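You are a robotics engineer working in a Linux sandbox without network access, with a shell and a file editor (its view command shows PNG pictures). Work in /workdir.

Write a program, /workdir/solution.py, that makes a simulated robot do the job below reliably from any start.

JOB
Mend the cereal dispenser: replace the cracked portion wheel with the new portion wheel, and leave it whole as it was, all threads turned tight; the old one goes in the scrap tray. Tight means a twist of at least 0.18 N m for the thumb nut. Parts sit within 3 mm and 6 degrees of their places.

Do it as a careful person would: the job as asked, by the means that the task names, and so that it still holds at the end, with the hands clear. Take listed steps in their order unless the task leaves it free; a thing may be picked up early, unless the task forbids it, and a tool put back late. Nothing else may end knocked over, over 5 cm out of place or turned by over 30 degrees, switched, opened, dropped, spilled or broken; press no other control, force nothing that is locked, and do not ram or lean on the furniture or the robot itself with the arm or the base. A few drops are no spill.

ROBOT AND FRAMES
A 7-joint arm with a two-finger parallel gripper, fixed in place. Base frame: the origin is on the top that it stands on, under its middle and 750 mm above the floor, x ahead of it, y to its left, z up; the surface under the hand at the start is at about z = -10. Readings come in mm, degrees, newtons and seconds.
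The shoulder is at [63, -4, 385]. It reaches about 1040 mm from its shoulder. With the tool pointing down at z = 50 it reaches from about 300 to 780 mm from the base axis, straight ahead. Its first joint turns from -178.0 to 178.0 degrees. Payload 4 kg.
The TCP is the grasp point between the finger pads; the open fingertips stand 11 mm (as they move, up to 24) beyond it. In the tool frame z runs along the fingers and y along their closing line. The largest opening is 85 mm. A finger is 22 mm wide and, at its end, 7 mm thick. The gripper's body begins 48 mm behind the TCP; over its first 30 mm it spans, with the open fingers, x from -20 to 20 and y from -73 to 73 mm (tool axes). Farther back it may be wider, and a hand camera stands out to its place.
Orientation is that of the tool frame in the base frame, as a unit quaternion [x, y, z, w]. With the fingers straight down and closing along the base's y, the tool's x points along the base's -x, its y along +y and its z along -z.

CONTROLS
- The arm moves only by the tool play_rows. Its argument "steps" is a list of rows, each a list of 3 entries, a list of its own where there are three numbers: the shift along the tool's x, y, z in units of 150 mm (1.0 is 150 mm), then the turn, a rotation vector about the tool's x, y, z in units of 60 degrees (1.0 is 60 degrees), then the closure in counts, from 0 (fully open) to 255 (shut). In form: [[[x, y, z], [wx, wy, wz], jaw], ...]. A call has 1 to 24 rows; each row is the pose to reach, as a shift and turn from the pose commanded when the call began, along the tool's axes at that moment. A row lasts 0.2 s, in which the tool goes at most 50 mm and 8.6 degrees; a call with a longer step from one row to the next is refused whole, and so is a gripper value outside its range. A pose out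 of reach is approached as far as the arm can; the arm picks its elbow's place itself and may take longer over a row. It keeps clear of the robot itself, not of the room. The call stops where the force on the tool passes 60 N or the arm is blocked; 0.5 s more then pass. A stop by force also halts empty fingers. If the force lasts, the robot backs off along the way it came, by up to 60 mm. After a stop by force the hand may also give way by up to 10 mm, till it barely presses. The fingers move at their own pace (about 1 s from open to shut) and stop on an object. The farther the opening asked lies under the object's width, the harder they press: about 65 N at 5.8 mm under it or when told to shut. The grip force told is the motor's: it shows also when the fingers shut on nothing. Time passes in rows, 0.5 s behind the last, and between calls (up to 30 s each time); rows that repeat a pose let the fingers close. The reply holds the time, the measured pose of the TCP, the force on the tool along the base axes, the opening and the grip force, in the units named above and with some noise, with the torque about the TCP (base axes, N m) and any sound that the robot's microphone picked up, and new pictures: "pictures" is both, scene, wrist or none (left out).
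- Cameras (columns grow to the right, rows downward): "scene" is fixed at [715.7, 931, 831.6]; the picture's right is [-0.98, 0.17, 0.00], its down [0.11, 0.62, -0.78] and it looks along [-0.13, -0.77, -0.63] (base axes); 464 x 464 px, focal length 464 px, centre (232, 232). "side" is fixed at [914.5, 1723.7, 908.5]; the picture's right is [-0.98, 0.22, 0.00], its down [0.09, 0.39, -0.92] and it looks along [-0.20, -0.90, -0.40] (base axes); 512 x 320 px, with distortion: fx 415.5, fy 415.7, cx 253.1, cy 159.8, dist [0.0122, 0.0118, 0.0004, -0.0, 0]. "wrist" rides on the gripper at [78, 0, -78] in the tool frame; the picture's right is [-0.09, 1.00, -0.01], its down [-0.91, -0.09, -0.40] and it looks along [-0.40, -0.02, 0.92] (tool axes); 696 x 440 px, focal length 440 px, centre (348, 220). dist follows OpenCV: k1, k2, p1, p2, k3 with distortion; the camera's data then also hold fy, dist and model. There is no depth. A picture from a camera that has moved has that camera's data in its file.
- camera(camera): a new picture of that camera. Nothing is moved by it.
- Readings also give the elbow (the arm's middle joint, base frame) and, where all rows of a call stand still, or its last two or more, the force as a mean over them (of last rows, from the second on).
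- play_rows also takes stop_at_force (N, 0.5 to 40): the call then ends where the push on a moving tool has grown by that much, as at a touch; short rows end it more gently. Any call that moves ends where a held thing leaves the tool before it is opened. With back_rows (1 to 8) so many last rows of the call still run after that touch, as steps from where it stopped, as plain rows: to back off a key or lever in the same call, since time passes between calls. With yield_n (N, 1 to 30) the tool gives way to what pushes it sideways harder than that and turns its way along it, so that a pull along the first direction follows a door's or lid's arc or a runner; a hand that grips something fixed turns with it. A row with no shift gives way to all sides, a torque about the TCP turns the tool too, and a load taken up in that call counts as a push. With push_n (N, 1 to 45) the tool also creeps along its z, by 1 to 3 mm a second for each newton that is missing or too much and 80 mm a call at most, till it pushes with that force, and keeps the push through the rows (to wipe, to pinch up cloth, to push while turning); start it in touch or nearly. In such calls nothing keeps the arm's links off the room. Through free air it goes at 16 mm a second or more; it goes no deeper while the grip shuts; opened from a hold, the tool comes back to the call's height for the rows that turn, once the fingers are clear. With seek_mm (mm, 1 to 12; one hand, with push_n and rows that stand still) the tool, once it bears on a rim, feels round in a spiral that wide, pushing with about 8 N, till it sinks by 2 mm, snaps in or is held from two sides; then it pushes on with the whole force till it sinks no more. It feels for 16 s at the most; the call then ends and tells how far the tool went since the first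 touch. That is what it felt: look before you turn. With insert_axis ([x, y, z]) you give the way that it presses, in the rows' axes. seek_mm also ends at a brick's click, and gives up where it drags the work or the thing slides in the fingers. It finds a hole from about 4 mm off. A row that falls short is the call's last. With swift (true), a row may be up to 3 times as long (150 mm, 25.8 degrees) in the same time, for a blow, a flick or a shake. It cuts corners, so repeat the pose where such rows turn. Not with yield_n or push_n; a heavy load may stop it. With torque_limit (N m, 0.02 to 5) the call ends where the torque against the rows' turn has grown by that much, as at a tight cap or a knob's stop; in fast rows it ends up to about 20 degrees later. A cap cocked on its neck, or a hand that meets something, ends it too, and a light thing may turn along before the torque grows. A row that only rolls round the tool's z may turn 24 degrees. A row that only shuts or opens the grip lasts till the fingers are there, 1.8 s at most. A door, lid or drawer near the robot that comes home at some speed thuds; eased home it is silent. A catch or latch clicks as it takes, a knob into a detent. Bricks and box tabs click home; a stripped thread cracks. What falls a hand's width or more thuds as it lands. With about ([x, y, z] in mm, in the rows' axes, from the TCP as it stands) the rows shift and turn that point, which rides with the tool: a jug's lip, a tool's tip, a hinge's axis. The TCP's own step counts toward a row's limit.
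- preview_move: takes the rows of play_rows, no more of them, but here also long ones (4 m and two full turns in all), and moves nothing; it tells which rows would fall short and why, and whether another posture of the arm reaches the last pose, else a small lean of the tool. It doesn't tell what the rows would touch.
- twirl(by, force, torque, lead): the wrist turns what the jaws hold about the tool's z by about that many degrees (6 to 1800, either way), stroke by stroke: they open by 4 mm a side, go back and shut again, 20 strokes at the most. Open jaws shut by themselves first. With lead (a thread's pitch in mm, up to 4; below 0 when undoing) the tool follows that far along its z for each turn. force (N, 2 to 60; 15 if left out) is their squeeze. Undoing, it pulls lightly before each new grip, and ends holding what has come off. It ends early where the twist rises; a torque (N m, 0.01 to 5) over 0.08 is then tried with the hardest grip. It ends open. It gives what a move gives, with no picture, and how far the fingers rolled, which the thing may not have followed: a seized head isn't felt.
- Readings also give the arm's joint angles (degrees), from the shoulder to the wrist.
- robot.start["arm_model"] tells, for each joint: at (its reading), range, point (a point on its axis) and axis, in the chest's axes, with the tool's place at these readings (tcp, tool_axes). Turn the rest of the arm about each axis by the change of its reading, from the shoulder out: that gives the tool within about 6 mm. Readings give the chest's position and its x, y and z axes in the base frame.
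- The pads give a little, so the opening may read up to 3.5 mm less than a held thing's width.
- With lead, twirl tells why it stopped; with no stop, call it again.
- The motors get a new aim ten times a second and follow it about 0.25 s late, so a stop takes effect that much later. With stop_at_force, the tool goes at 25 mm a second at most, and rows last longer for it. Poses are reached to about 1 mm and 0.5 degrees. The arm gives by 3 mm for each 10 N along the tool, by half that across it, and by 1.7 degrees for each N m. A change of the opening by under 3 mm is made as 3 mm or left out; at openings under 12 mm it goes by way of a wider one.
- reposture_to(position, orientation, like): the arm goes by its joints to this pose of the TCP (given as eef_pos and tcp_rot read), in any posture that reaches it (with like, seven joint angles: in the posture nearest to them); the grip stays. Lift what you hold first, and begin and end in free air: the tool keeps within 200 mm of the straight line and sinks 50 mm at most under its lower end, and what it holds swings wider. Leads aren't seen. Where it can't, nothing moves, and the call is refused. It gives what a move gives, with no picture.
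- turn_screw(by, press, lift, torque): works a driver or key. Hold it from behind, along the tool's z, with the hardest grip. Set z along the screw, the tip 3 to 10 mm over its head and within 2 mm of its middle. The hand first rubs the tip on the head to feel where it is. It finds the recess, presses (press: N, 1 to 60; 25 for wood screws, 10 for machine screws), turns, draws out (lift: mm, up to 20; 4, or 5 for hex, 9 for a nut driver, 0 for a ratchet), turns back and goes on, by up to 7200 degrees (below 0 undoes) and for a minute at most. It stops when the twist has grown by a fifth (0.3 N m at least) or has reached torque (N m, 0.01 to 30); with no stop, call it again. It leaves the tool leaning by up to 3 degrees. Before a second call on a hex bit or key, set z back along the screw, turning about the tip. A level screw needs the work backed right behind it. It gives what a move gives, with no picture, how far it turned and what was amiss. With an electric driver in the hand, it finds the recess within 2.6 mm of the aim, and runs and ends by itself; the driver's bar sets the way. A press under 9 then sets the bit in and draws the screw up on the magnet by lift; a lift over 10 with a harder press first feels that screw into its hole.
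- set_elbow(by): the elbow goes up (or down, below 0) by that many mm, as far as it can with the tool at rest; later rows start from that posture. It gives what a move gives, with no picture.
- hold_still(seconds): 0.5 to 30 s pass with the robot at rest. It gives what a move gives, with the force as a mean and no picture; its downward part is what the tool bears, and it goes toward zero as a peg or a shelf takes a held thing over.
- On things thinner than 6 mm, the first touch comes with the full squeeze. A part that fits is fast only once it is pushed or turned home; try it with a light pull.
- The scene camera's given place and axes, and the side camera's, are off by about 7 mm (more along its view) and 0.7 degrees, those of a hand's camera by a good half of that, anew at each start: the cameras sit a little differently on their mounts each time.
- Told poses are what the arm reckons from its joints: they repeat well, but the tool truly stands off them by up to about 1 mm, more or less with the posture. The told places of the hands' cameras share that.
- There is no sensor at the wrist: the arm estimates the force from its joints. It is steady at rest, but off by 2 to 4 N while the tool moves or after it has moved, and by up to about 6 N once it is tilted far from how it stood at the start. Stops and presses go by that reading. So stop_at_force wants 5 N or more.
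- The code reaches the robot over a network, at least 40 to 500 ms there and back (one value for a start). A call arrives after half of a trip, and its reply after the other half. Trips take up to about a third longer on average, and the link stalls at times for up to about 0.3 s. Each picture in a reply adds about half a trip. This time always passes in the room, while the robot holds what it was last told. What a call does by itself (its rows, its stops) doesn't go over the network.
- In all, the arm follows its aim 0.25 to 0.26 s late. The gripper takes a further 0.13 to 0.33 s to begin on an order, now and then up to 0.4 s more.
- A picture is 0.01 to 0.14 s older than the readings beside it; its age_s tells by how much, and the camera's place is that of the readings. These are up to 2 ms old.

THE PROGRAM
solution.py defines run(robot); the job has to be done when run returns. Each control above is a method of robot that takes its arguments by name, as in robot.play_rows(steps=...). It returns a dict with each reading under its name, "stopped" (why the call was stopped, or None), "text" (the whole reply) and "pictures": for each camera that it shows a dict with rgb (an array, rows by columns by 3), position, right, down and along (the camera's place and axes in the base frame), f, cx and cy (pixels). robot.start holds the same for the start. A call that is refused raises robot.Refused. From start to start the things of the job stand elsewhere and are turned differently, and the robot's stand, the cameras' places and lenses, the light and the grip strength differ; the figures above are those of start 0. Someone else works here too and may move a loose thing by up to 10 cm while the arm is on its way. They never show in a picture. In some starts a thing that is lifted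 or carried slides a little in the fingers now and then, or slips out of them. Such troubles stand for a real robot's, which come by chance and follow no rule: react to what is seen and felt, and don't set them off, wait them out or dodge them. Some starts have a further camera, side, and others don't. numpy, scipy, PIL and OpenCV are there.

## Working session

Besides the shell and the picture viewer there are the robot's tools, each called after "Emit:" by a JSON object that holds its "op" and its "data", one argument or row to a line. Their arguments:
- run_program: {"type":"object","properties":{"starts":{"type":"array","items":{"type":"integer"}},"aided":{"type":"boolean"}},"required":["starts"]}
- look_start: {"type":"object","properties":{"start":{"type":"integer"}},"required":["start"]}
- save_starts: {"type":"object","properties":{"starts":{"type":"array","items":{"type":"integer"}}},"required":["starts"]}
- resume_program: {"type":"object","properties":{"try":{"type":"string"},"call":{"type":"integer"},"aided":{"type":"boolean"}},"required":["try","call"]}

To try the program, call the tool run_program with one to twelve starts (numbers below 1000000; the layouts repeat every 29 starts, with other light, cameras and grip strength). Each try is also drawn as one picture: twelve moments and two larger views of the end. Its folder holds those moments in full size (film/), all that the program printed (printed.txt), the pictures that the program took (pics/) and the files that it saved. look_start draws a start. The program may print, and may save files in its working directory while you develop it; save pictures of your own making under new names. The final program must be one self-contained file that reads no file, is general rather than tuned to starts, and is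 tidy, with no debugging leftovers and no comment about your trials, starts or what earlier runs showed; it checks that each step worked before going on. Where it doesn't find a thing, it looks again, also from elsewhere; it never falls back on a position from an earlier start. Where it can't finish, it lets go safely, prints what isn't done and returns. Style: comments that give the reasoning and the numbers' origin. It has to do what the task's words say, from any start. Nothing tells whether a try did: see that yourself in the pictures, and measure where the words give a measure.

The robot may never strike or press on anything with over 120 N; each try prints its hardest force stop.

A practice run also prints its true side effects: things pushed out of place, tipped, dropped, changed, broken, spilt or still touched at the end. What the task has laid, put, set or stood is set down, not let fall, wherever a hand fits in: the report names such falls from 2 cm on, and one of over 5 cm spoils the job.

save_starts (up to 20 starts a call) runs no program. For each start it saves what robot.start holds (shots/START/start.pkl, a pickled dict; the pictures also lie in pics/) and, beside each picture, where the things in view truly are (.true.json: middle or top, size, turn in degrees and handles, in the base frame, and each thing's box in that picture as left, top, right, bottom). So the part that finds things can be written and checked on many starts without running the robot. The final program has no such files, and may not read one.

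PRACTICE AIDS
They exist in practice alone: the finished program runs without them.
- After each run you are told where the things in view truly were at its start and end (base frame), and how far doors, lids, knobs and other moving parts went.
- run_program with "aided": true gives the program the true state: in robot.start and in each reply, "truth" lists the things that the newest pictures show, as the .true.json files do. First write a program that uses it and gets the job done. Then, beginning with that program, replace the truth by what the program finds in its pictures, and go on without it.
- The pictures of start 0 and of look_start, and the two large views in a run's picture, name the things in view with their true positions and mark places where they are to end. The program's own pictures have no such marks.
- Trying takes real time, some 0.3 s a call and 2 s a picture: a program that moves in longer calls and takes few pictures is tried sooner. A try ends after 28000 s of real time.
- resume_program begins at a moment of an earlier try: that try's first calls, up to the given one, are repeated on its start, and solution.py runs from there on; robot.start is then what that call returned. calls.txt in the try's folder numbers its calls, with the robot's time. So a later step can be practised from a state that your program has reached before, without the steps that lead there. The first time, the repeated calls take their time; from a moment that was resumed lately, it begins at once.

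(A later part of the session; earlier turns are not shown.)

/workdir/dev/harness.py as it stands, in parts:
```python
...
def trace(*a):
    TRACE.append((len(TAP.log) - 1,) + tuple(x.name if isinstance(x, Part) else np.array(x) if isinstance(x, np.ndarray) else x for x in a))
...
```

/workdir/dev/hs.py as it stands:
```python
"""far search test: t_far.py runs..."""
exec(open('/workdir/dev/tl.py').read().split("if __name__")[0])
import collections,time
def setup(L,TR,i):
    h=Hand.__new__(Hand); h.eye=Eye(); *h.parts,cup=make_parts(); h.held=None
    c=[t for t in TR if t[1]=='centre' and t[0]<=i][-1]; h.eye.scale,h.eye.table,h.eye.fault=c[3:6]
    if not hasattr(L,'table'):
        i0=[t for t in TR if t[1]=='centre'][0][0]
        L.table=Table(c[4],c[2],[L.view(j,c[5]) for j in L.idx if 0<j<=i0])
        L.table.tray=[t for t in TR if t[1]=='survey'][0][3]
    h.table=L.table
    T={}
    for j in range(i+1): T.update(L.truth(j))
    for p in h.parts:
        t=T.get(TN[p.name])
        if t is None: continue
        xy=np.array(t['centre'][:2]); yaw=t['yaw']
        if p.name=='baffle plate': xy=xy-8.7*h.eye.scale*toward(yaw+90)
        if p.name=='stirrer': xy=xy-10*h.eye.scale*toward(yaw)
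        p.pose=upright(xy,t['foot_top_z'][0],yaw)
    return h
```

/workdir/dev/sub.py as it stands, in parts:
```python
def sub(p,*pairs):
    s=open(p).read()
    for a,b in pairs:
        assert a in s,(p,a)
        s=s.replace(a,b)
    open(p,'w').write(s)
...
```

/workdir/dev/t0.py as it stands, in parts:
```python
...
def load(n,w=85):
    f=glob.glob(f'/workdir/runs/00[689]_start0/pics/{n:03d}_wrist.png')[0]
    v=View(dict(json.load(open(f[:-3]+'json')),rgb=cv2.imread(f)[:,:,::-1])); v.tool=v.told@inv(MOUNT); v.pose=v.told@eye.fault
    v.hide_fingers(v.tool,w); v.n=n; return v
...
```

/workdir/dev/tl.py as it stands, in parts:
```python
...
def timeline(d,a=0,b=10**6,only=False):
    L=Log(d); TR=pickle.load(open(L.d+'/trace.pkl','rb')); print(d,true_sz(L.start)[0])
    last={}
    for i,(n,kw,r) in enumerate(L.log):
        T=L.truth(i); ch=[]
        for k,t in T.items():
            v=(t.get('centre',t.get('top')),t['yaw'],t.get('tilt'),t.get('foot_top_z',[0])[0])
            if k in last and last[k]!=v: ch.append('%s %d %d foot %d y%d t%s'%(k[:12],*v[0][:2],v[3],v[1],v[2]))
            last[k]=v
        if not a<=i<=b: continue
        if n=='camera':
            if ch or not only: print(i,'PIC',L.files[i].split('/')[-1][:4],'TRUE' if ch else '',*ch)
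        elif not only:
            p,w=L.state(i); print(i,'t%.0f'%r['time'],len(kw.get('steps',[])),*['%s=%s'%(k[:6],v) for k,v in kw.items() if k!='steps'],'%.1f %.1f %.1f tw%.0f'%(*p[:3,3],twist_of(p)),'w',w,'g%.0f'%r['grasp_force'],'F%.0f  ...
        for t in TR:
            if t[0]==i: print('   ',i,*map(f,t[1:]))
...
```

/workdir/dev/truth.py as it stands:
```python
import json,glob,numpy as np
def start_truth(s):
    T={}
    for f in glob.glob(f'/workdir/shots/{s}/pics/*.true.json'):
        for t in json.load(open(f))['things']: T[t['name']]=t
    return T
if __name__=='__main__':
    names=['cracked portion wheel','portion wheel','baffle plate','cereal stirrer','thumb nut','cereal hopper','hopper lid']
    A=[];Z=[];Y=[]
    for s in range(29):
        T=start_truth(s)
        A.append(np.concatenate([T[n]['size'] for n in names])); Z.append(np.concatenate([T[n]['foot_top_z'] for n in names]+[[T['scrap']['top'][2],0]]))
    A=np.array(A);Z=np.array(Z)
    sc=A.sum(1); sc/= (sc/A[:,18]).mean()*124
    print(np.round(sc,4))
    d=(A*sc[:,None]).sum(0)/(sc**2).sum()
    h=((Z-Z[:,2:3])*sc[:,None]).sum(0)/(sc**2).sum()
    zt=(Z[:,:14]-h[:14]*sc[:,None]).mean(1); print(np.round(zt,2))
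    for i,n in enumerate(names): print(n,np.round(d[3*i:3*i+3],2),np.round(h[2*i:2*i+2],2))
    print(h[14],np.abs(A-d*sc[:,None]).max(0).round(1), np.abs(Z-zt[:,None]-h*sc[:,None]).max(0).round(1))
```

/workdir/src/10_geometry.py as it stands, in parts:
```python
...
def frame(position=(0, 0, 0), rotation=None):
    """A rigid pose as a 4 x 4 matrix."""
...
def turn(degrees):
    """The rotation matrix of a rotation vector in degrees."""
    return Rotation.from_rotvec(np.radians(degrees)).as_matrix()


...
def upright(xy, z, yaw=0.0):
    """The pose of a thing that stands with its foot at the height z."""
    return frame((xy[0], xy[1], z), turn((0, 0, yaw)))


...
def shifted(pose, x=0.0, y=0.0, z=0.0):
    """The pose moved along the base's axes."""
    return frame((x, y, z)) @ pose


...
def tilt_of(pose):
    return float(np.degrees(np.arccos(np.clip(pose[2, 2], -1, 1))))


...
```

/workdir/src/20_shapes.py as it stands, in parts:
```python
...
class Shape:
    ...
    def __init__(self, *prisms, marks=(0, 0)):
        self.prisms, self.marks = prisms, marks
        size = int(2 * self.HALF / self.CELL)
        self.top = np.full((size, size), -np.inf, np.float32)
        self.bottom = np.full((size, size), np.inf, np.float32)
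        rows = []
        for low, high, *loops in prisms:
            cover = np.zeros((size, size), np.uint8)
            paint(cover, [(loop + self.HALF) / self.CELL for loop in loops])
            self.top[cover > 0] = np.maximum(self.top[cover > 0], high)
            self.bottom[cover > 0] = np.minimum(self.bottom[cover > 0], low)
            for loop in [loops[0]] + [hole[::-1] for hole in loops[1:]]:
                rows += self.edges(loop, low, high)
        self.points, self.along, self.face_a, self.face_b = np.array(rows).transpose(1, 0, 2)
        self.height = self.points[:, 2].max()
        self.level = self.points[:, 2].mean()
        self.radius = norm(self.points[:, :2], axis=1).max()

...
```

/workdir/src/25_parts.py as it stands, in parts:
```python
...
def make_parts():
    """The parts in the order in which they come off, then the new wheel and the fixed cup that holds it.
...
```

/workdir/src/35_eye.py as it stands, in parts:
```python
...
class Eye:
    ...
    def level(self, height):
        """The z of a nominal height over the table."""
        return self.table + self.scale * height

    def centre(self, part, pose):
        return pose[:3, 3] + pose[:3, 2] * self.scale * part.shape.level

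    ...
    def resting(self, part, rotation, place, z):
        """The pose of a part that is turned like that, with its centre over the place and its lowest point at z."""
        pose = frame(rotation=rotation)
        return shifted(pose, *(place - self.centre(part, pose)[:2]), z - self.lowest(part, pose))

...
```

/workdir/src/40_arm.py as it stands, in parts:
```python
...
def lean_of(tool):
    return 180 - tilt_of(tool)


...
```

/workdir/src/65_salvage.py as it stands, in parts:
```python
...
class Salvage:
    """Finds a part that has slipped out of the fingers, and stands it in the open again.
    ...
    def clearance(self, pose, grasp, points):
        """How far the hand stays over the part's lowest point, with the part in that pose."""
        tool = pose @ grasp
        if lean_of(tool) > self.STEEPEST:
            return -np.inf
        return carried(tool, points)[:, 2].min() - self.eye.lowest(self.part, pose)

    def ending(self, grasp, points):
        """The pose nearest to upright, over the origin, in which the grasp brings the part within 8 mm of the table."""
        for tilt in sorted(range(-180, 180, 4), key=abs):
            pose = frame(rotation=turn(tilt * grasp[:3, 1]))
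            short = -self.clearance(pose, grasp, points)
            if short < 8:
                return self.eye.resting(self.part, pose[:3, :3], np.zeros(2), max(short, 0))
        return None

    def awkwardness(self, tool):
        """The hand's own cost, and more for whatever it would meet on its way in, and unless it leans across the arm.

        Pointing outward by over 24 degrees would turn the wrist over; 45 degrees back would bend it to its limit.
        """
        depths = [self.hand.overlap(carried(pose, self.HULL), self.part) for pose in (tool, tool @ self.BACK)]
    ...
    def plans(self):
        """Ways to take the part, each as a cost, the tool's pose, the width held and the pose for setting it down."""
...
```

```bash
cd /workdir && cat src/35_eye.py; cat dev/t_plan.py | head -40; cat dev/all.py | head -40
```

```text
def robust_solution(misses, start, tolerance):
    """The unknowns that bring the misses (pixels) nearest to 0, ignoring those far over tolerance.

    The unknowns are counted in their expected spreads round 0. Neighbouring edge
    points err together, so each counts as if it were good to only 2 pixels.
    """
    unknowns, steps = np.array(start, float), np.eye(len(start))
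    for _ in range(6):
        miss = misses(unknowns)
        slopes = np.array([misses(unknowns + 1e-3 * step) - miss for step in steps]) / 1e-3
        weighted = slopes / (1 + (miss / tolerance) ** 2) ** 2 / 2 ** 2
        unknowns -= np.linalg.solve(weighted @ slopes.T + steps, weighted @ miss + unknowns)
    return unknowns


class Match:
    """A part's outline in a view, and the strongest edge within reach pixels of each of its points.

    support is the share of the visible outline that has its edge within 1.6 pixels, the pictures' blur.
    """

    def __init__(self, view, part, pose, scale, reach):
        def project(points):
            return view.pixels(carried(pose, scale * points))
        points, along, out = part.shape.outline(carried(inv(pose), view.pose[:3, 3]) / scale)
        pixels = project(points)
        tangent = unit(project(points + 0.3 * along) - pixels)
        normal = tangent[:, ::-1] * (1, -1)
        normal *= np.sign((normal * (project(points + 0.3 * out) - pixels)).sum(1))[:, None]
        offsets = np.arange(-reach - 1, reach + 1.1, 0.5)
        line = pixels[:, None] + offsets[:, None] * normal[:, None]
        image = view.channel(part.colour)
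        profile = sum(sample(image, line + aside * tangent[:, None]) for aside in (-2, 0, 2)) / 3
        free = sample(view.open, line) > 0.99
        fall = (profile[:, :-2] - profile[:, 2:]) * (free[:, :-2] & free[:, 2:])
        rows, peak = np.arange(len(fall)), fall[:, 1:-1].argmax(1) + 1
        before, top, after = (fall[rows, peak + i] for i in (-1, 0, 1))  # a parabola through these finds the peak
        offset = offsets[peak + 1] + 0.25 * (before - after) / np.minimum(before - 2 * top + after, -1e-6)
        visible = free[:, np.abs(offsets) <= 2].all(1)
        found = visible & (top > 1.5) & (top >= before) & (top >= after) & (before * after > 0)
        self.view, self.points, self.normal = view, points[found], normal[found]
        self.pixels = (pixels + offset[:, None] * normal)[found]
        self.length = max(part.shape.SHOWS * max(visible.sum(), 0.3 * len(points)), 30)  # a short piece fits anywhere
        close = found & (np.abs(offset) < 1.6)
        self.support = close.sum() / self.length
        self.rounded = norm(normal[close].sum(0)) < 0.75 * close.sum()  # more than an edge of the furniture

    def misses(self, pose, scale, camera=None):
        pixels = self.view.pixels(carried(pose, scale * self.points), camera)
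        return ((pixels - self.pixels) * self.normal).sum(1)


def attitudes(part, fallen):
    """The rotations in which a part is looked for: upright ones, or else all of them, about 30 degrees apart."""
    spins = np.arange(0, max(part.period, 1), 20 if fallen else 7.5)
    steepest = fallen * (90 if part.wall else 180)  # the hopper looks the same on its head
    tilts = [tilt * toward(angle) for tilt in range(0, steepest + 1, 30)
             for angle in np.linspace(0, 360, int(1 + 11 * np.sin(np.radians(tilt))), endpoint=False)]
    return [turn((*tilt, 0)) @ turn((0, 0, spin)) for tilt in tilts for spin in spins]


class Eye:
    """Finds the parts in the hand camera's pictures."""

    # How far a first guess may be off: mm along and degrees about the part's axes.
    STANDING = np.array((8, 8, 0.6, 0.1, 0.1, 8))  # upright on a known level
    ROUGH = np.array((15, 15, 15, 0, 0, 8))  # before the table's height and the scale are known
    LOOSE = np.array((5, 5, 5, 6, 6, 8))  # on its seat, but perhaps not fully home
    FALLEN = np.array((8, 8, 8, 15, 15, 15))  # in any attitude
    # Between the pads a part can slide and swivel, but hardly move along their closing line.
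    HELD = np.array((4, 0.3, 4, 0.5, 6, 6))
    # Edges of the background support an outline to about 0.3; those of the part itself to 0.7 or more.
    SURE, PLAIN, CERTAIN = 0.55, 0.7, 0.8
    GRAIN = 5.0  # grey levels by which a plain surface varies
    CELL = 2.0  # of the maps that are searched: half the thickness of a vane

    def __init__(self):
        self.scale, self.table = 0.98, -5.0  # the middles of their ranges, until they are measured
        self.fault = np.eye(4)  # the camera's true place, counted from the one told

    def level(self, height):
        """The z of a nominal height over the table."""
        return self.table + self.scale * height

    def centre(self, part, pose):
        return pose[:3, 3] + pose[:3, 2] * self.scale * part.shape.level

    def lowest(self, part, pose):
        return carried(pose, self.scale * part.shape.points)[:, 2].min()

    def resting(self, part, rotation, place, z):
        """The pose of a part that is turned like that, with its centre over the place and its lowest point at z."""
        pose = frame(rotation=rotation)
        return shifted(pose, *(place - self.centre(part, pose)[:2]), z - self.lowest(part, pose))

    def fit(self, views, part, pose, slack, pivot=None):
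        """Draws a pose onto the edges in the views. Gives it with its Match in each of them.

        The slack is counted in the axes of pivot, by default those of the part's top.
        """
        if pivot is None:
            pivot = pose @ frame((0, 0, part.shape.height * self.scale))
        slack = np.r_[slack[:5], slack[5] if part.period else 0]

        def posed(unknowns):
            return nudged(pivot, unknowns * slack) @ inv(pivot) @ pose

        def misses(unknowns):
            return np.concatenate([match.misses(posed(unknowns), self.scale) for match in matches])
        unknowns = np.zeros(6)
        widest = slack[0] * views[0].focal[0] / norm((pivot - views[0].pose)[:3, 3])
        for reach in np.rint(np.geomspace(max(widest, 6), 2.6, 5)):  # from the whole slack down to 3 pixels
            matches = [Match(view, part, posed(unknowns), self.scale, reach) for view in views]
            unknowns = robust_solution(misses, unknowns, reach / 2)
        return posed(unknowns), [Match(view, part, posed(unknowns), self.scale, 6) for view in views]

    def refine(self, view, part, pose, slack, pivot=None):
        """A fit in one view. Gives the pose with its support."""
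        pose, (match,) = self.fit([view], part, pose, slack, pivot)
        return pose, match.support

    def likeness(self, view, part, poses, middle, reach):
        """For each pose at middle, a map of how well the part's colour fills its shape if it is shifted from there.

        It is a correlation from -1 to 1, so that a pale part counts as much as bold clutter.
        """
        eye, level = view.pose[:3, 3], np.mean([self.centre(part, pose)[2] for pose in poses])
        margin = int(part.shape.radius / self.CELL + 15)
        cells = grid(middle, reach + margin * self.CELL, self.CELL)
        image = view.level(view.channel(part.colour), cells, level)
        seen = view.level(view.open, cells, level) > 0.99
        image[~seen] = np.median(image[seen]) if seen.any() else 0

        def project(pose, points):
            ray = carried(pose, self.scale * points) - eye
            return (eye[:2] + ray[:, :2] * (level - eye[2]) / ray[:, 2:] - middle) / self.CELL + margin
        for pose in poses:
            pattern = part.shape.pattern(partial(project, pose), 2 * margin + 1) / 2
            mean, square = (cv2.filter2D(image ** power, -1, np.abs(pattern)) for power in (1, 2))
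            score = cv2.filter2D(image, -1, pattern) / np.sqrt(square - mean ** 2 + self.GRAIN ** 2)
            yield score[margin:-margin, margin:-margin]

    def guesses(self, views, part, rotations, middle, levels, reach, each=1):
        """First guesses for a fit: the poses of the greatest likeness, at most each of them for one place."""
        shifts, peaks, taken = grid((0, 0), reach, self.CELL), [], []
        for z in levels:
            poses = [self.resting(part, rotation, middle, z) for rotation in rotations]
            for pose, *scores in zip(poses, *(self.likeness(view, part, poses, middle, reach) for view in views)):
                score = np.mean(scores, axis=0)
                top = (score > 0.1) & (score == cv2.dilate(score, np.ones((15, 15))))
                peaks += [peak + (pose,) for peak in zip(score[top], shifts[top]) if norm(peak[1]) <= reach]
        peaks.sort(key=lambda peak: -peak[0])
        for score, shift, pose in peaks:
            if len(taken) == 40 or score < 0.4 * peaks[0][0]:
                break
            if sum(norm(shift - other) < 15 for other in taken) < each:
                taken.append(shift)
                yield shifted(pose, *shift)

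    def find(self, view, part, middle, z, reach, slack=STANDING, least=SURE, possible=lambda pose: True):
        """The part's pose if it shows within reach of middle with its lowest point near z, else None."""
        levels = z + slack[2] * np.array((0, -1.5, 1.5) if slack is self.ROUGH else (0,))
        best, rotations = None, attitudes(part, slack is self.FALLEN)
        for guess in self.guesses([view], part, rotations, middle, levels, reach, 1 if slack is self.STANDING else 3):
            pose, (match,) = self.fit([view], part, guess, slack)
            if match.support > least and match.rounded and possible(pose):
                best, least = pose, match.support
            if least > self.CERTAIN:
                break
        return best

    def make_out(self, views, part, pose):
        """How a part lies that has been glimpsed at that pose, from views from several sides; None if it isn't there.

        Upright and upside down can both fit fairly well, so the pose that explains the most edges is taken.
        The worst view is left out, as the dispenser may be in its way.
        """
        middle, levels = self.centre(part, pose)[:2], self.lowest(part, pose) + np.array((0, -18, 18))
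        best, most = None, 0
        for guess in self.guesses(views, part, attitudes(part, True), middle, levels, 30, each=40):
            pose, matches = self.fit(views, part, guess, self.FALLEN)
            matches = sorted(matches, key=lambda match: match.support)[1:]
            plain = np.mean([match.support * match.rounded for match in matches]) > self.PLAIN
            evidence = sum((match.support - self.SURE) * match.length for match in matches)
            if plain and evidence > most and self.lowest(part, pose) > self.table - 5:
                best, most = pose, evidence
        trace("make_out", part, most, best)
        return best

    def calibrate(self, sightings):
        """Measures the camera's fault, the table's height and the dispenser's scale.

        They are what makes seated parts, seen from several sides, come out at the same place.
        sightings holds (part, view, pose found in it). Gives the parts' poses, or None if they don't agree.
        """
        parts = list(dict.fromkeys(part for part, _, _ in sightings))
        firsts = {part: pose for part, _, pose in sightings}

        def unpack(unknowns):
            # The spreads of the fault follow the task's figures for a hand camera.
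            fault = nudged(np.eye(4), unknowns[:6] * (3.5, 3.5, 8, 0.35, 0.35, 0.35))
            table, scale = -5 + 6 * unknowns[6], 0.98 + 0.04 * unknowns[7]
            poses = {part: upright(firsts[part][:2, 3] + 30 * own[:2], table + scale * part.seat,
                                   yaw_of(firsts[part]) + 10 * own[2] * bool(part.period))
                     for part, own in zip(parts, unknowns[8:].reshape(-1, 3))}
            return fault, table, scale, poses

        def misses(unknowns):
            fault, _, scale, poses = unpack(unknowns)
            return np.concatenate([match.misses(poses[part], scale, match.view.told @ fault)
                                   for part, match in matches])
        unknowns = np.zeros(8 + 3 * len(parts))
        matches = [(part, Match(view, part, pose, self.scale, 3)) for part, view, pose in sightings]
        for tolerance in (40, 8, 2):  # pixels; the views disagree by tens of them at first
            unknowns = robust_solution(misses, unknowns, tolerance)
        for reach in (4, 2, 0):
            self.fault, self.table, self.scale, poses = unpack(unknowns)
            for _, view, _ in sightings:
                view.pose = view.told @ self.fault
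            if reach:
                matches = [(part, Match(view, part, poses[part], self.scale, reach)) for part, view, _ in sightings]
                unknowns = robust_solution(misses, unknowns, reach / 2)
        supports = [Match(view, part, poses[part], self.scale, 6).support for part, view, _ in sightings]
        trace("calibrate", np.array(supports))
        return poses if np.median(supports) > self.SURE else None
exec(open('/workdir/dev/hs.py').read())
L=Log('041_start98'); TR=pickle.load(open(L.d+'/trace.pkl','rb'))
h=setup(L,TR,len(L.log)-1); h.berths={}; h.decoys=[]; h.arm=None
for p in h.parts: p.home=upright(h.table.axis,h.eye.level(p.seat))
for p in h.parts[:6]:
    old=p.pose; h.reserve(p); h.berths.pop(p); place=np.array([400.,-330]); h.table.heights[:]=0; [setattr(q,"pose",None) for q in h.parts]
    for tilt in (180,150,90,30):
      for az in (0,50,100):
        p.pose=h.eye.resting(p,turn((0,0,az))@turn((tilt,0,0)),place,h.eye.table); t0=time.time()
        S=Salvage(h,p); P=list(S.plans())
        if not P: print(p.name,tilt,az,'none'); continue
        c,g,w,r=min(P,key=lambda x:x[0]); tool=p.pose@g
        print(p.name,tilt,az,'n',len(P),'cost %.0f w %.0f lean %.0f cam %s end tilt %.0f lean %.0f awk %.0f  %.1fs'%(c,w,lean_of(tool),'up' if tool[2,0]>0 else 'dn',tilt_of(r),lean_of(r@g),S.awkwardness(tool),time.time()-t0))
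    p.pose=old
import glob,sys,pickle,json
sys.path.insert(0,'/workdir/dev')
from truth import start_truth
for _f in sorted(glob.glob('/workdir/src/*.py')):
    exec(compile(open(_f).read(),_f,'exec'))
np.set_printoptions(suppress=True,precision=2,linewidth=170)
class Log:
    """calls of a run; .views[i] for camera calls"""
    def __init__(s,d):
        s.d=glob.glob(f'/workdir/runs/{d}')[0]; s.log=pickle.load(open(s.d+'/log.pkl','rb'))
        s.start=int(s.d.split('start')[-1].split('_')[0])
        files=sorted([f for f in glob.glob(s.d+'/pics/*_wrist.png')],key=lambda f:int(f.split('/')[-1].split('_')[0]))
        s.idx=[i for i,(n,kw,r) in enumerate(s.log) if 'wrist' in r['pictures']]
        s.files=dict(zip(s.idx[::-1],files[::-1]))
    def state(s,i):
        while 'eef_pos' not in s.log[i][2]: i-=1
        r=s.log[i][2]; return frame(r['eef_pos'],Rotation.from_quat(r['tcp_rot']).as_matrix()),r['width']
    def truth(s,i): return {t['name']:t for t in s.log[i][2].get('truth',[])}
    def view(s,i,fault=np.eye(4)):
        v=View(dict(s.log[i][2]['pictures']['wrist'],rgb=cv2.imread(s.files[i])[:,:,::-1])); v.tool,w=s.state(i)
        v.pose=v.told@fault; v.hide_fingers(v.tool,w); v.n=i; return v
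def overlay(v,ms=(),text='',sc=1,gain=4):
    im=np.ascontiguousarray(255*np.clip(v.rgb[:,:,::-1]/255,0,1)**.75); im[v.open<1]=im[v.open<1]*(1,.7,1)
    im=cv2.resize(im.astype(np.uint8),None,fx=sc,fy=sc,interpolation=cv2.INTER_AREA if sc<1 else cv2.INTER_CUBIC)
    for part,pose,scale in ms:
        m=Match(v,part,pose,scale,6); r=m.misses(pose,scale); uv=v.pixels(carried(pose,m.points*scale))
        for p,n,e in zip(uv,m.normal,r):
            q=p-n*e*(gain if abs(e)<1.6 else 1)
            cv2.line(im,tuple(np.int32(((p+.5)*sc-.5)*16)),tuple(np.int32(((q+.5)*sc-.5)*16)),(0,255,0) if abs(e)<1.6 else (255,255,0),1,cv2.LINE_AA,4)
    cv2.putText(im,text,(5,15),0,.5,(0,255,255)); return im
def sheet(ims,cols,name='/workdir/v/m.png'):
    ims=list(ims)
    while len(ims)%cols: ims.append(ims[0]*0)
    cv2.imwrite(name,np.vstack([np.hstack(ims[i:i+cols]) for i in range(0,len(ims),cols)]))
TRUE_S=None
def trace(*a): pass
```

```bash
cd /workdir && cat > /tmp/a.py <<'E'
exec(open('/workdir/dev/all.py').read())
for p in make_parts():
    s=p.shape; ok=np.isfinite(s.top); t,b=s.top[ok],s.bottom[ok]
    print(p.name, round(s.level,1), round(float(((t*t-b*b)/2).sum()/(t-b).sum()),1))
E
python3 /tmp/a.py; cat dev/hs.py; python3 dev/tl.py 046_start2 190 240 | cut -c1-170 | grep -v PIC | head -60
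```

```text
lid 8.9 10.2
hopper 107.5 55.0
thumb nut 7.9 8.6
stirrer 8.1 9.2
baffle plate 5.0 5.6
cracked wheel 19.8 19.2
new wheel 19.8 19.2
cup 13.2 13.5
"""far search test: t_far.py runs..."""
exec(open('/workdir/dev/tl.py').read().split("if __name__")[0])
import collections,time
def setup(L,TR,i):
    h=Hand.__new__(Hand); h.eye=Eye(); *h.parts,cup=make_parts(); h.held=None
    c=[t for t in TR if t[1]=='centre' and t[0]<=i][-1]; h.eye.scale,h.eye.table,h.eye.fault=c[3:6]
    if not hasattr(L,'table'):
        i0=[t for t in TR if t[1]=='centre'][0][0]
        L.table=Table(c[4],c[2],[L.view(j,c[5]) for j in L.idx if 0<j<=i0])
        L.table.tray=[t for t in TR if t[1]=='survey'][0][3]
    h.table=L.table
    T={}
    for j in range(i+1): T.update(L.truth(j))
    for p in h.parts:
        t=T.get(TN[p.name])
        if t is None: continue
        xy=np.array(t['centre'][:2]); yaw=t['yaw']
        if p.name=='baffle plate': xy=xy-8.7*h.eye.scale*toward(yaw+90)
        if p.name=='stirrer': xy=xy-10*h.eye.scale*toward(yaw)
        p.pose=upright(xy,t['foot_top_z'][0],yaw)
    return h
046_start2 [ 1.03 -7.28]
190 t483 20 637.3 183.4 262.5 tw-110 w 85.1 g0 F0 -0 1 Tz -0.05 
    191 make_out stirrer 145 (651.3 187.3 13.9 y-98.4 t178.9)
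    191 found stirrer (651.3 187.3 13.9 y-98.4 t178.9)Traceback (most recent call last):
  File "/workdir/dev/tl.py", line 30, in <module>
    A=[x for x in sys.argv[1:] if x!='-t']; timeline(A[0],*map(int,A[1:]),only='-t' in sys.argv)
                                            ~~~~~~~~^^^^^^^^^^^^^^^^^^^^^^^^^^^^^^^^^^^^^^^^^^^^
  File "/workdir/dev/tl.py", line 26, in timeline
    p,w=L.state(i); print(i,'t%.0f'%r['time'],len(kw.get('steps',[])),*['%s=%s'%(k[:6],v) for k,v in kw.items() if k!='steps'],'%.1f %.1f %.1f tw%.0f'%(*p[:3,3],twist_of(p)),'w',w,'g%.0f'%r['grasp_force'],'F%.0f %.0f %.0f'%tuple(r['force']),'Tz',r['torque'][2],(r['stopped'] or '')[11:40],*ch)
                                    ~^^^^^^^^
KeyError: 'time'
```

```bash
cd /workdir && sed -i "s/        elif not only:/        elif not only and n!='preview_move':/" dev/tl.py && python3 dev/tl.py 046_start2 190 240 | cut -c1-170 | grep -v "PIC [0-9]*_ *$" | head -60; python3 dev/tl.py 046_start22 190 300 | cut -c1-170 | grep -v "PIC [0-9]*_ *$" | head -40
```

```text
046_start2 [ 1.03 -7.28]
190 t483 20 637.3 183.4 262.5 tw-110 w 85.1 g0 F0 -0 1 Tz -0.05 
    191 make_out stirrer 145 (651.3 187.3 13.9 y-98.4 t178.9)
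    191 found stirrer (651.3 187.3 13.9 y-98.4 t178.9)
    192 plan stirrer (645.5 147.3 22.5 y-98.6 t149.0) 4.12 (8.1 0.0 22.6 y0.0 t76.0)
193 t500 8 646.4 147.5 380.0 tw-113 w 25.9 g0 F-0 0 -0 Tz -0.11 
194 t503 12 641.8 116.6 74.0 tw-110 w 25.9 g0 F2 -0 -2 Tz -0.01 
195 t507 14 stop_a=7.0 645.8 144.6 28.4 tw-113 w 25.9 g0 F2 -1 -1 Tz -0.03 row 14: the force on the tool baffle plate 608 99 foot -7 y-140 t0
196 t509 2 stop_a=7.0 645.5 145.1 27.6 tw-112 w 25.9 g0 F0 -1 -2 Tz 0.01 row 2: the force on the tool  baffle plate 609 100 foot -7 y-140 t0
    196 picked stirrer False 25.9 (645.5 147.3 22.5 y-98.6 t149.0)
197 t510 1 645.1 143.9 27.7 tw-112 w 25.9 g0 F1 -1 -2 Tz 0.07 
198 t513 12 stop_a=25 641.0 116.9 74.2 tw-110 w 25.9 g0 F0 -1 -3 Tz -0.03 
199 t516 12 641.7 116.9 379.2 tw-110 w 25.9 g0 F1 -0 0 Tz 0.02 
200 t520 9 649.7 100.1 319.4 tw-82 w 84.8 g0 F1 -1 -1 Tz 0.07 
202 t525 21 657.4 237.3 318.5 tw48 w 84.8 g0 F0 -1 -0 Tz -0.07 
203 t528 8 652.3 274.6 319.9 tw83 w 84.8 g0 F1 -0 -1 Tz 0.03 
205 t534 8 660.6 192.3 253.1 tw109 w 84.8 g0 F1 -0 -0 Tz -0.1 
207 t539 21 660.0 169.1 213.0 tw1 w 84.8 g0 F0 -0 2 Tz 0.06 
209 t544 21 637.6 177.9 173.3 tw-110 w 84.8 g0 F1 0 -0 Tz 0.08 
    210 make_out stirrer 151 (651.2 187.2 13.3 y-98.3 t179.7)
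    210 found stirrer (651.2 187.2 13.3 y-98.3 t179.7)
    211 plan stirrer (645.5 148.5 22.5 y81.6 t139.7) 4.12 (8.2 -0.0 24.6 y-0.0 t80.0)
212 t564 21 644.4 155.2 346.2 tw29 w 25.9 g0 F-0 -1 -2 Tz -0.01 
213 t566 8 646.1 148.5 380.0 tw67 w 25.9 g0 F-0 -0 -3 Tz 0.05 
214 t570 11 639.6 111.5 123.6 tw71 w 25.9 g0 F1 -1 -2 Tz 0.09 
215 t573 13 stop_a=7.0 640.1 109.3 68.0 tw71 w 25.9 g0 F2 -1 -1 Tz 0.19 
216 t577 14 stop_a=7.0 645.6 146.5 26.9 tw67 w 25.9 g0 F0 -2 0 Tz 0.09 row 14: the force on the tool baffle plate 610 103 foot -7 y-140 t0
217 t578 2 stop_a=7.0 644.8 144.9 25.0 tw68 w 25.9 g0 F1 -1 -1 Tz 0.16 row 2: the force on the tool  baffle plate 611 103 foot -7 y-140 t0
    217 picked stirrer False 25.9 (645.5 148.5 22.5 y81.6 t139.7)
218 t579 1 644.8 145.1 25.1 tw68 w 25.9 g0 F1 -1 -2 Tz 0.19 
219 t583 13 stop_a=25 639.1 110.0 68.4 tw71 w 25.9 g0 F2 -0 -2 Tz 0.04 
220 t586 12 640.7 110.7 380.4 tw71 w 25.9 g0 F0 0 0 Tz 0.08 
221 t590 10 652.8 273.9 318.1 tw83 w 85.1 g0 F0 -1 -1 Tz -0.15 
223 t595 21 654.9 134.4 318.9 tw-48 w 85.1 g0 F0 1 0 Tz 0.18 
224 t597 8 650.2 99.8 319.7 tw-82 w 85.1 g0 F0 0 0 Tz -0.04 
226 t602 9 637.7 177.8 172.9 tw-110 w 85.1 g0 F1 1 1 Tz -0.08 
228 t607 21 660.2 168.7 213.2 tw1 w 85.1 g0 F-0 0 2 Tz -0.07 
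230 t613 21 660.2 192.2 253.2 tw109 w 85.1 g0 F-0 0 1 Tz 0.07 
    231 make_out stirrer 148 (651.3 187.2 13.8 y21.6 t179.7)
    231 found stirrer (651.3 187.2 13.8 y21.6 t179.7)
    233 plan stirrer (621.0 211.4 22.7 y-38.3 t156.0) 4.12 (-4.1 -7.2 30.0 y-31.2 t92.0)
234 t632 21 626.8 209.7 362.8 tw-36 w 26.5 g0 F-0 1 -0 Tz -0.07 
235 t635 6 621.3 210.7 380.1 tw-59 w 26.5 g0 F1 0 -0 Tz 0.09 
236 t638 11 602.0 226.6 105.2 tw-61 w 26.5 g0 F-1 -1 1 Tz 0.15 
237 t640 7 stop_a=7.0 601.8 226.8 77.4 tw-61 w 26.5 g0 F-0 1 2 Tz 0.07 
238 t643 14 stop_a=7.0 621.3 210.9 23.1 tw-58 w 26.5 g0 F-0 1 2 Tz 0.06 
239 t645 1 621.1 210.9 23.1 tw-58 w 4.0 g82 F-0 1 2 Tz 0.05 
    239 picked stirrer True 4 (621.0 211.4 22.7 y-38.3 t156.0)
240 t649 14 stop_a=25 600.9 227.8 77.1 tw-61 w 4.0 g82 F2 -1 0 Tz 0.08  cereal stirr 623 210 foot 47 y141 t180
046_start22 [ 1.   -6.01]
191 t455 20 369.5 304.6 121.7 tw-105 w 84.7 g0 F-2 3 0 Tz 0.21 
    192 make_out stirrer 124 (356.2 327.6 14.2 y-117.9 t179.9)
    192 found stirrer (356.2 327.6 14.2 y-117.9 t179.9)
    193 plan stirrer (338.5 294.3 23.2 y62.1 t156.0) 3.99 (8.0 -0.0 31.0 y180.0 t92.0)
194 t476 21 338.2 295.7 380.4 tw15 w 25.8 g0 F-2 0 -1 Tz 0.26 
195 t479 12 325.2 271.0 78.0 tw16 w 25.8 g0 F-0 1 1 Tz 0.13  cross divide 270 -124 foot -1 y-139 t0
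196 t483 14 stop_a=7.0 338.5 292.9 26.8 tw16 w 25.8 g0 F-2 2 0 Tz -0.19 row 14: the force on the tool baffle plate 287 287 foot -6 y-126 t0
197 t484 1 stop_a=7.0 338.8 294.8 26.0 tw15 w 25.8 g0 F-2 3 1 Tz -0.04 row 1: the force on the tool  baffle plate 288 289 foot -6 y-126 t0
    197 picked stirrer False 25.8 (338.5 294.3 23.2 y62.1 t156.0)
198 t485 1 338.7 294.6 26.0 tw15 w 25.8 g0 F-2 3 1 Tz -0.03 
199 t488 13 stop_a=25 326.6 272.6 77.7 tw16 w 25.8 g0 F0 0 -2 Tz 0.09 
200 t490 8 327.2 271.2 400.1 tw16 w 25.8 g0 F-3 3 -1 Tz -0.2 
201 t493 0 positi=[np.float64(327.2), np.float64(271.2), np.float64(430.0)] like=[45.42566660755218, 20, 0, 80, 0, 80, 16.45530404186028] orient=[np.float64(0.85770182215
202 t495 7 326.3 272.0 379.5 tw16 w 25.8 g0 F-1 2 -1 Tz 0.12 
203 t500 15 238.6 404.0 296.9 tw72 w 85.3 g0 F-0 2 -0 Tz 0.17 
205 t505 21 431.5 295.8 296.9 tw-44 w 85.3 g0 F-2 1 -1 Tz 0.18 
206 t507 8 474.0 252.7 297.0 tw-73 w 85.3 g0 F-2 2 -2 Tz 0.13 
208 t529 10 379.7 302.1 124.7 tw-105 w 85.3 g0 F0 1 -2 Tz 0.39  cross divide 236 -85 foot -1 y-139 t0
210 t534 20 371.2 360.7 145.7 tw-1 w 85.3 g0 F-1 -0 0 Tz 0.18 
212 t539 20 319.1 332.2 125.7 tw106 w 85.3 g0 F-0 2 2 Tz 0.25 
    213 make_out stirrer 114 (356.0 327.7 14.3 y122.0 t179.9)
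    213 found stirrer (356.0 327.7 14.3 y122.0 t179.9)
    214 plan stirrer (341.9 301.2 24.4 y62.0 t172.0) 3.99 (3.9 6.8 51.1 y-38.0 t104.0)
215 t558 18 343.5 302.1 379.5 tw15 w 26.5 g0 F-1 2 -2 Tz 0.12 
216 t561 12 346.6 307.3 83.7 tw15 w 26.5 g0 F-2 1 -1 Tz 0.26  cross divide 270 -124 foot -1 y-139 t0
217 t565 14 stop_a=7.0 343.0 303.0 32.4 tw15 w 26.5 g0 F-3 2 -1 Tz 0.24 row 14: the force on the tool
218 t566 2 stop_a=7.0 342.9 302.5 32.7 tw15 w 26.5 g0 F-1 2 0 Tz 0.11 row 2: the force on the tool  cereal hoppe 360 451 foot -6 y-168 t0
    218 picked stirrer False 26.5 (341.9 301.2 24.4 y62.0 t172.0)
219 t567 1 342.6 302.7 33.3 tw15 w 26.5 g0 F-1 3 1 Tz 0.12 
220 t570 12 stop_a=25 345.8 307.9 82.7 tw15 w 26.5 g0 F-1 2 -2 Tz 0.1 
221 t573 12 345.0 307.4 379.8 tw15 w 26.5 g0 F-1 2 -0 Tz 0.22 
222 t577 15 238.5 403.1 296.6 tw72 w 85.3 g0 F-2 1 -2 Tz 0.19 
224 t582 21 431.5 296.7 296.3 tw-43 w 85.3 g0 F-1 2 -0 Tz 0.1 
225 t584 8 473.5 252.6 297.4 tw-74 w 85.3 g0 F-0 1 -2 Tz 0.12 
227 t606 10 379.8 302.5 124.8 tw-105 w 85.3 g0 F-2 1 -2 Tz 0.32  cross divide 236 -85 foot -1 y-139 t0
229 t611 20 370.4 359.9 145.9 tw-1 w 85.3 g0 F-2 -1 -0 Tz 0.13 
231 t616 20 319.7 332.5 124.7 tw106 w 85.3 g0 F-2 1 -1 Tz 0.2 
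    232 make_out stirrer 114 (356.0 327.6 14.3 y122.0 t179.7)
    232 found stirrer (356.0 327.6 14.3 y122.0 t179.7)
```

```bash
cd /workdir && cat dev/sub.py && python3 - <<'E'
import sys; sys.path.insert(0,'dev')
from sub import *
sub('src/20_shapes.py','''        self.level = self.points[:, 2].mean()
''','''        top, bottom = (layer[np.isfinite(layer)] for layer in (self.top, self.bottom))
        self.level = float(np.average(top + bottom, weights=top - bottom)) / 2  # of its centre of mass
''')
sub('src/65_salvage.py','''        """The pose nearest to upright, over the origin, in which the grasp brings the part within 8 mm of the table."""
        for tilt in sorted(range(-180, 180, 4), key=abs):
            pose = frame(rotation=turn(tilt * grasp[:3, 1]))
            short = -self.clearance(pose, grasp, points)
            if short < 8:
                return self.eye.resting(self.part, pose[:3, :3], np.zeros(2), max(short, 0))
        return None
''','''        """The pose nearest to upright, over the origin, in which the grasp brings the part within 8 mm of the table.

        It must not topple back from there: 8 degrees more would still have to raise its centre.
        """
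        for tilt, way in product(range(0, 180, 4), (1, -1)):
            short = -self.clearance(frame(rotation=turn(way * tilt * grasp[:3, 1])), grasp, points)
            if short < 8:
                pose, steeper = (self.eye.resting(self.part, turn(way * angle * grasp[:3, 1]), np.zeros(2), 0)
                                 for angle in (tilt, tilt + 8))
                if self.eye.centre(self.part, steeper)[2] > self.eye.centre(self.part, pose)[2]:
                    return shifted(pose, z=max(short, 0))
        return None
''')
E
cat > dev/t_plan.py <<'E'
exec(open('/workdir/dev/hs.py').read())
L=Log('046_start2'); TR=pickle.load(open(L.d+'/trace.pkl','rb'))
h=setup(L,TR,170); h.berths={}; h.arm=None
for p in h.parts: p.home=upright(h.table.axis,h.eye.level(p.seat))
from scipy.spatial import ConvexHull
def rests(p):
    H=ConvexHull(p.shape.points); c=np.array([0,0,p.shape.level]); out=[]
    for eq in H.equations:
        n,d=eq[:3],-(eq[:3]@c+eq[3]); foot=c+d*n
        if (H.equations[:,:3]@foot+H.equations[:,3]).max()<0.02:
            t=np.degrees(np.arccos(-n[2]))
            if all(abs(t-o[0])>3 for o in out): out.append((t,Rotation.align_vectors([[0,0,-1]],[n])[0].as_matrix()))
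    return sorted(out,key=lambda o:o[0])
for p in h.parts[:6]:
    if len(sys.argv)>1 and p.name not in sys.argv: continue
    place=np.array([400.,-330]); h.table.heights[:]=0; [setattr(q,"pose",None) for q in h.parts]
    for tilt,R in rests(p)[1:]:
      for az in (0,50,100):
        p.pose=h.eye.resting(p,turn((0,0,az))@R,place,h.eye.table); t0=time.time()
        S=Salvage(h,p); P=list(S.plans())
        if not P: print(p.name,tilt,az,'none'); continue
        c,tool,w,r=min(P,key=lambda x:x[0]); g=inv(p.pose)@tool
        print(p.name,'%.0f'%tilt,az,'n',len(P),'cost %.0f w %.0f lean %.0f cam %s end tilt %.0f lean %.0f centre %.0f awk %.0f  %.1fs'%(c,w,lean_of(tool),'up' if tool[2,0]>0 else 'dn',tilt_of(r),lean_of(r@g),h.eye.centre(p,r)[2],S.awkwardness(tool),time.time()-t0))
E
python3 dev/t_plan.py 2>&1 | grep -v Warn
```

```text
def sub(p,*pairs):
    s=open(p).read()
    for a,b in pairs:
        assert a in s,(p,a)
        s=s.replace(a,b)
    open(p,'w').write(s)
def between(p,a,b,new):
    s=open(p).read(); i=s.index(a); j=s.index(b,i) if b else len(s)
    open(p,'w').write(s[:i]+new+s[j:])
lid 90 0 n 538 cost 70 w 27 lean 31 cam dn end tilt 0 lean 68 centre 9 awk 3  2.6s
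lid 90 50 n 538 cost 72 w 27 lean 23 cam dn end tilt 0 lean 68 centre 9 awk 8  2.6s
lid 90 100 n 538 cost 90 w 27 lean 57 cam up end tilt 0 lean 44 centre 9 awk 9  2.5s
lid 180 0 n 720 cost 279 w 4 lean 64 cam up end tilt 56 lean 60 centre 63 awk 5  3.6s
lid 180 50 n 720 cost 279 w 4 lean 64 cam up end tilt 56 lean 60 centre 63 awk 5  3.5s
lid 180 100 n 720 cost 280 w 4 lean 64 cam up end tilt 56 lean 60 centre 63 awk 6  3.5s
hopper 91 0 n 74 cost 81 w 4 lean 63 cam up end tilt 0 lean 28 centre 111 awk 6  2.8s
hopper 91 50 n 74 cost 88 w 4 lean 63 cam dn end tilt 0 lean 36 centre 111 awk 10  2.8s
hopper 91 100 n 74 cost 1100 w 4 lean 48 cam dn end tilt 0 lean 44 centre 111 awk 1021  2.8s
hopper 180.0 0 none
hopper 180.0 50 none
hopper 180.0 100 none
thumb nut 90 0 n 172 cost 84 w 33 lean 22 cam dn end tilt 4 lean 64 centre 15 awk 12  0.9s
thumb nut 90 50 n 172 cost 82 w 33 lean 22 cam dn end tilt 4 lean 64 centre 15 awk 11  1.0s
thumb nut 90 100 n 172 cost 85 w 33 lean 22 cam dn end tilt 4 lean 64 centre 15 awk 14  1.0s
thumb nut 180 0 n 368 cost 330 w 33 lean 40 cam dn end tilt 76 lean 64 centre 23 awk 17  1.4s
thumb nut 180 50 n 368 cost 329 w 33 lean 40 cam dn end tilt 76 lean 64 centre 23 awk 17  1.4s
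thumb nut 180 100 n 368 cost 328 w 33 lean 40 cam dn end tilt 76 lean 64 centre 23 awk 15  1.3s
stirrer 75 0 n 280 cost 79 w 25 lean 17 cam dn end tilt 0 lean 60 centre 9 awk 7  1.0s
stirrer 75 50 n 280 cost 91 w 25 lean 32 cam up end tilt 0 lean 44 centre 10 awk 14  1.0s
stirrer 75 100 n 280 cost 91 w 25 lean 32 cam up end tilt 0 lean 44 centre 10 awk 14  1.1s
stirrer 129 0 n 113 cost 135 w 4 lean 53 cam dn end tilt 12 lean 64 centre 14 awk 26  1.0s
stirrer 129 50 n 113 cost 119 w 4 lean 53 cam dn end tilt 12 lean 64 centre 14 awk 10  1.0s
stirrer 129 100 n 113 cost 137 w 4 lean 45 cam dn end tilt 16 lean 68 centre 14 awk 19  1.0s
stirrer 180 0 n 100 cost 267 w 4 lean 64 cam up end tilt 56 lean 60 centre 29 awk 23  1.0s
stirrer 180 50 n 100 cost 268 w 4 lean 64 cam up end tilt 56 lean 60 centre 29 awk 24  1.0s
stirrer 180 100 n 100 cost 269 w 4 lean 64 cam up end tilt 56 lean 60 centre 29 awk 25  1.0s
baffle plate 180 0 n 28 cost 235 w 15 lean 64 cam up end tilt 44 lean 72 centre 51 awk 18  1.1s
baffle plate 180 50 n 28 cost 332 w 15 lean 24 cam up end tilt 84 lean 72 centre 69 awk 13  1.1s
baffle plate 180 100 n 28 cost 218 w 15 lean 72 cam up end tilt 36 lean 72 centre 44 awk 23  1.1s
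cracked wheel 90 0 n 452 cost 73 w 25 lean 51 cam up end tilt 0 lean 52 centre 20 awk 2  1.1s
cracked wheel 90 50 n 452 cost 89 w 25 lean 51 cam up end tilt 0 lean 52 centre 20 awk 18  1.1s
cracked wheel 90 100 n 452 cost 72 w 25 lean 23 cam dn end tilt 0 lean 68 centre 20 awk 9  1.1s
cracked wheel 141 0 n 152 cost 156 w 4 lean 70 cam up end tilt 20 lean 56 centre 41 awk 18  1.3s
cracked wheel 141 50 n 152 cost 133 w 4 lean 62 cam dn end tilt 12 lean 72 centre 34 awk 14  1.3s
cracked wheel 141 100 n 152 cost 127 w 4 lean 62 cam dn end tilt 12 lean 72 centre 34 awk 7  1.4s
cracked wheel 146 0 n 175 cost 173 w 4 lean 46 cam dn end tilt 28 lean 72 centre 43 awk 18  1.4s
cracked wheel 146 50 n 175 cost 118 w 4 lean 62 cam dn end tilt 12 lean 72 centre 31 awk 7  1.4s
cracked wheel 146 100 n 175 cost 175 w 25 lean 62 cam up end tilt 24 lean 60 centre 40 awk 27  1.4s
cracked wheel 180 0 n 180 cost 206 w 4 lean 72 cam up end tilt 40 lean 68 centre 52 awk 8  1.7s
cracked wheel 180 50 n 180 cost 204 w 4 lean 72 cam up end tilt 40 lean 68 centre 52 awk 6  1.6s
cracked wheel 180 100 n 180 cost 203 w 4 lean 72 cam up end tilt 40 lean 68 centre 52 awk 5  1.8sTraceback (most recent call last):
  File "<stdin>", line 3, in <module>
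  File "/workdir/dev/sub.py", line 3, in sub
    for a,b in pairs:
        ^^^
ValueError: too many values to unpack (expected 2)
```

```bash
cd /workdir && python3 - <<'E'
import sys; sys.path.insert(0,'dev')
from sub import *
sub('src/20_shapes.py',('''        self.level = self.points[:, 2].mean()
''','''        top, bottom = (layer[np.isfinite(layer)] for layer in (self.top, self.bottom))
        self.level = float(np.average(top + bottom, weights=top - bottom)) / 2  # of its centre of mass
'''))
sub('src/65_salvage.py',('''        """The pose nearest to upright, over the origin, in which the grasp brings the part within 8 mm of the table."""
        for tilt in sorted(range(-180, 180, 4), key=abs):
            pose = frame(rotation=turn(tilt * grasp[:3, 1]))
            short = -self.clearance(pose, grasp, points)
            if short < 8:
                return self.eye.resting(self.part, pose[:3, :3], np.zeros(2), max(short, 0))
        return None
''','''        """The pose nearest to upright, over the origin, in which the grasp brings the part within 8 mm of the table.

        It must not topple back from there: 8 degrees more would still have to raise its centre.
        """
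        for tilt, way in product(range(0, 180, 4), (1, -1)):
            short = -self.clearance(frame(rotation=turn(way * tilt * grasp[:3, 1])), grasp, points)
            if short < 8:
                pose, steeper = (self.eye.resting(self.part, turn(way * angle * grasp[:3, 1]), np.zeros(2), 0)
                                 for angle in (tilt, tilt + 8))
                if self.eye.centre(self.part, steeper)[2] > self.eye.centre(self.part, pose)[2]:
                    return shifted(pose, z=max(short, 0))
        return None
'''))
E
sed -i 's/for az in (0,50,100)/for az in (0,50)/' dev/t_plan.py; python3 dev/t_plan.py 2>&1 | grep -v Warn | cut -c1-110
```

```text
lid 90 0 n 534 cost 70 w 27 lean 31 cam dn end tilt 0 lean 68 centre 11 awk 3  2.7s
lid 90 50 n 534 cost 72 w 27 lean 23 cam dn end tilt 0 lean 68 centre 11 awk 8  2.7s
lid 180 0 n 552 cost 279 w 4 lean 64 cam up end tilt 56 lean 60 centre 64 awk 5  4.8s
lid 180 50 n 552 cost 279 w 4 lean 64 cam up end tilt 56 lean 60 centre 64 awk 5  4.7s
hopper 91 0 n 74 cost 81 w 4 lean 63 cam up end tilt 0 lean 28 centre 111 awk 6  2.6s
hopper 91 50 n 74 cost 88 w 4 lean 63 cam dn end tilt 0 lean 36 centre 111 awk 10  2.7s
hopper 180.0 0 none
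hopper 180.0 50 none
thumb nut 90 0 n 172 cost 84 w 33 lean 22 cam dn end tilt 4 lean 64 centre 16 awk 12  0.8s
thumb nut 90 50 n 172 cost 82 w 33 lean 22 cam dn end tilt 4 lean 64 centre 16 awk 11  0.8s
thumb nut 180 0 n 281 cost 359 w 33 lean 32 cam dn end tilt 88 lean 60 centre 22 awk 13  1.7s
thumb nut 180 50 n 281 cost 358 w 33 lean 32 cam dn end tilt 88 lean 60 centre 22 awk 12  1.8s
stirrer 75 0 n 277 cost 79 w 25 lean 17 cam dn end tilt 0 lean 60 centre 10 awk 7  0.9s
stirrer 75 50 n 277 cost 91 w 25 lean 32 cam up end tilt 0 lean 44 centre 11 awk 14  0.9s
stirrer 129 0 n 61 cost 135 w 4 lean 53 cam dn end tilt 12 lean 64 centre 15 awk 26  1.1s
stirrer 129 50 n 61 cost 119 w 4 lean 53 cam dn end tilt 12 lean 64 centre 15 awk 10  1.1s
stirrer 180 0 n 38 cost 267 w 4 lean 64 cam up end tilt 56 lean 60 centre 30 awk 23  1.2s
stirrer 180 50 n 38 cost 268 w 4 lean 64 cam up end tilt 56 lean 60 centre 30 awk 24  1.2s
baffle plate 180 0 n 15 cost 235 w 15 lean 64 cam up end tilt 44 lean 72 centre 51 awk 18  1.2s
baffle plate 180 50 n 15 cost 601 w 15 lean 16 cam dn end tilt 176 lean 20 centre 16 awk 8  1.1s
cracked wheel 90 0 n 452 cost 73 w 25 lean 51 cam up end tilt 0 lean 52 centre 20 awk 2  1.1s
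cracked wheel 90 50 n 452 cost 89 w 25 lean 51 cam up end tilt 0 lean 52 centre 20 awk 18  1.1s
cracked wheel 141 0 n 152 cost 156 w 4 lean 70 cam up end tilt 20 lean 56 centre 40 awk 18  1.6s
cracked wheel 141 50 n 152 cost 133 w 4 lean 62 cam dn end tilt 12 lean 72 centre 33 awk 14  1.6s
cracked wheel 146 0 n 175 cost 173 w 4 lean 46 cam dn end tilt 28 lean 72 centre 43 awk 18  1.6s
cracked wheel 146 50 n 175 cost 118 w 4 lean 62 cam dn end tilt 12 lean 72 centre 30 awk 7  1.6s
cracked wheel 180 0 n 180 cost 206 w 4 lean 72 cam up end tilt 40 lean 68 centre 52 awk 8  1.8s
cracked wheel 180 50 n 180 cost 204 w 4 lean 72 cam up end tilt 40 lean 68 centre 52 awk 6  1.9s
```

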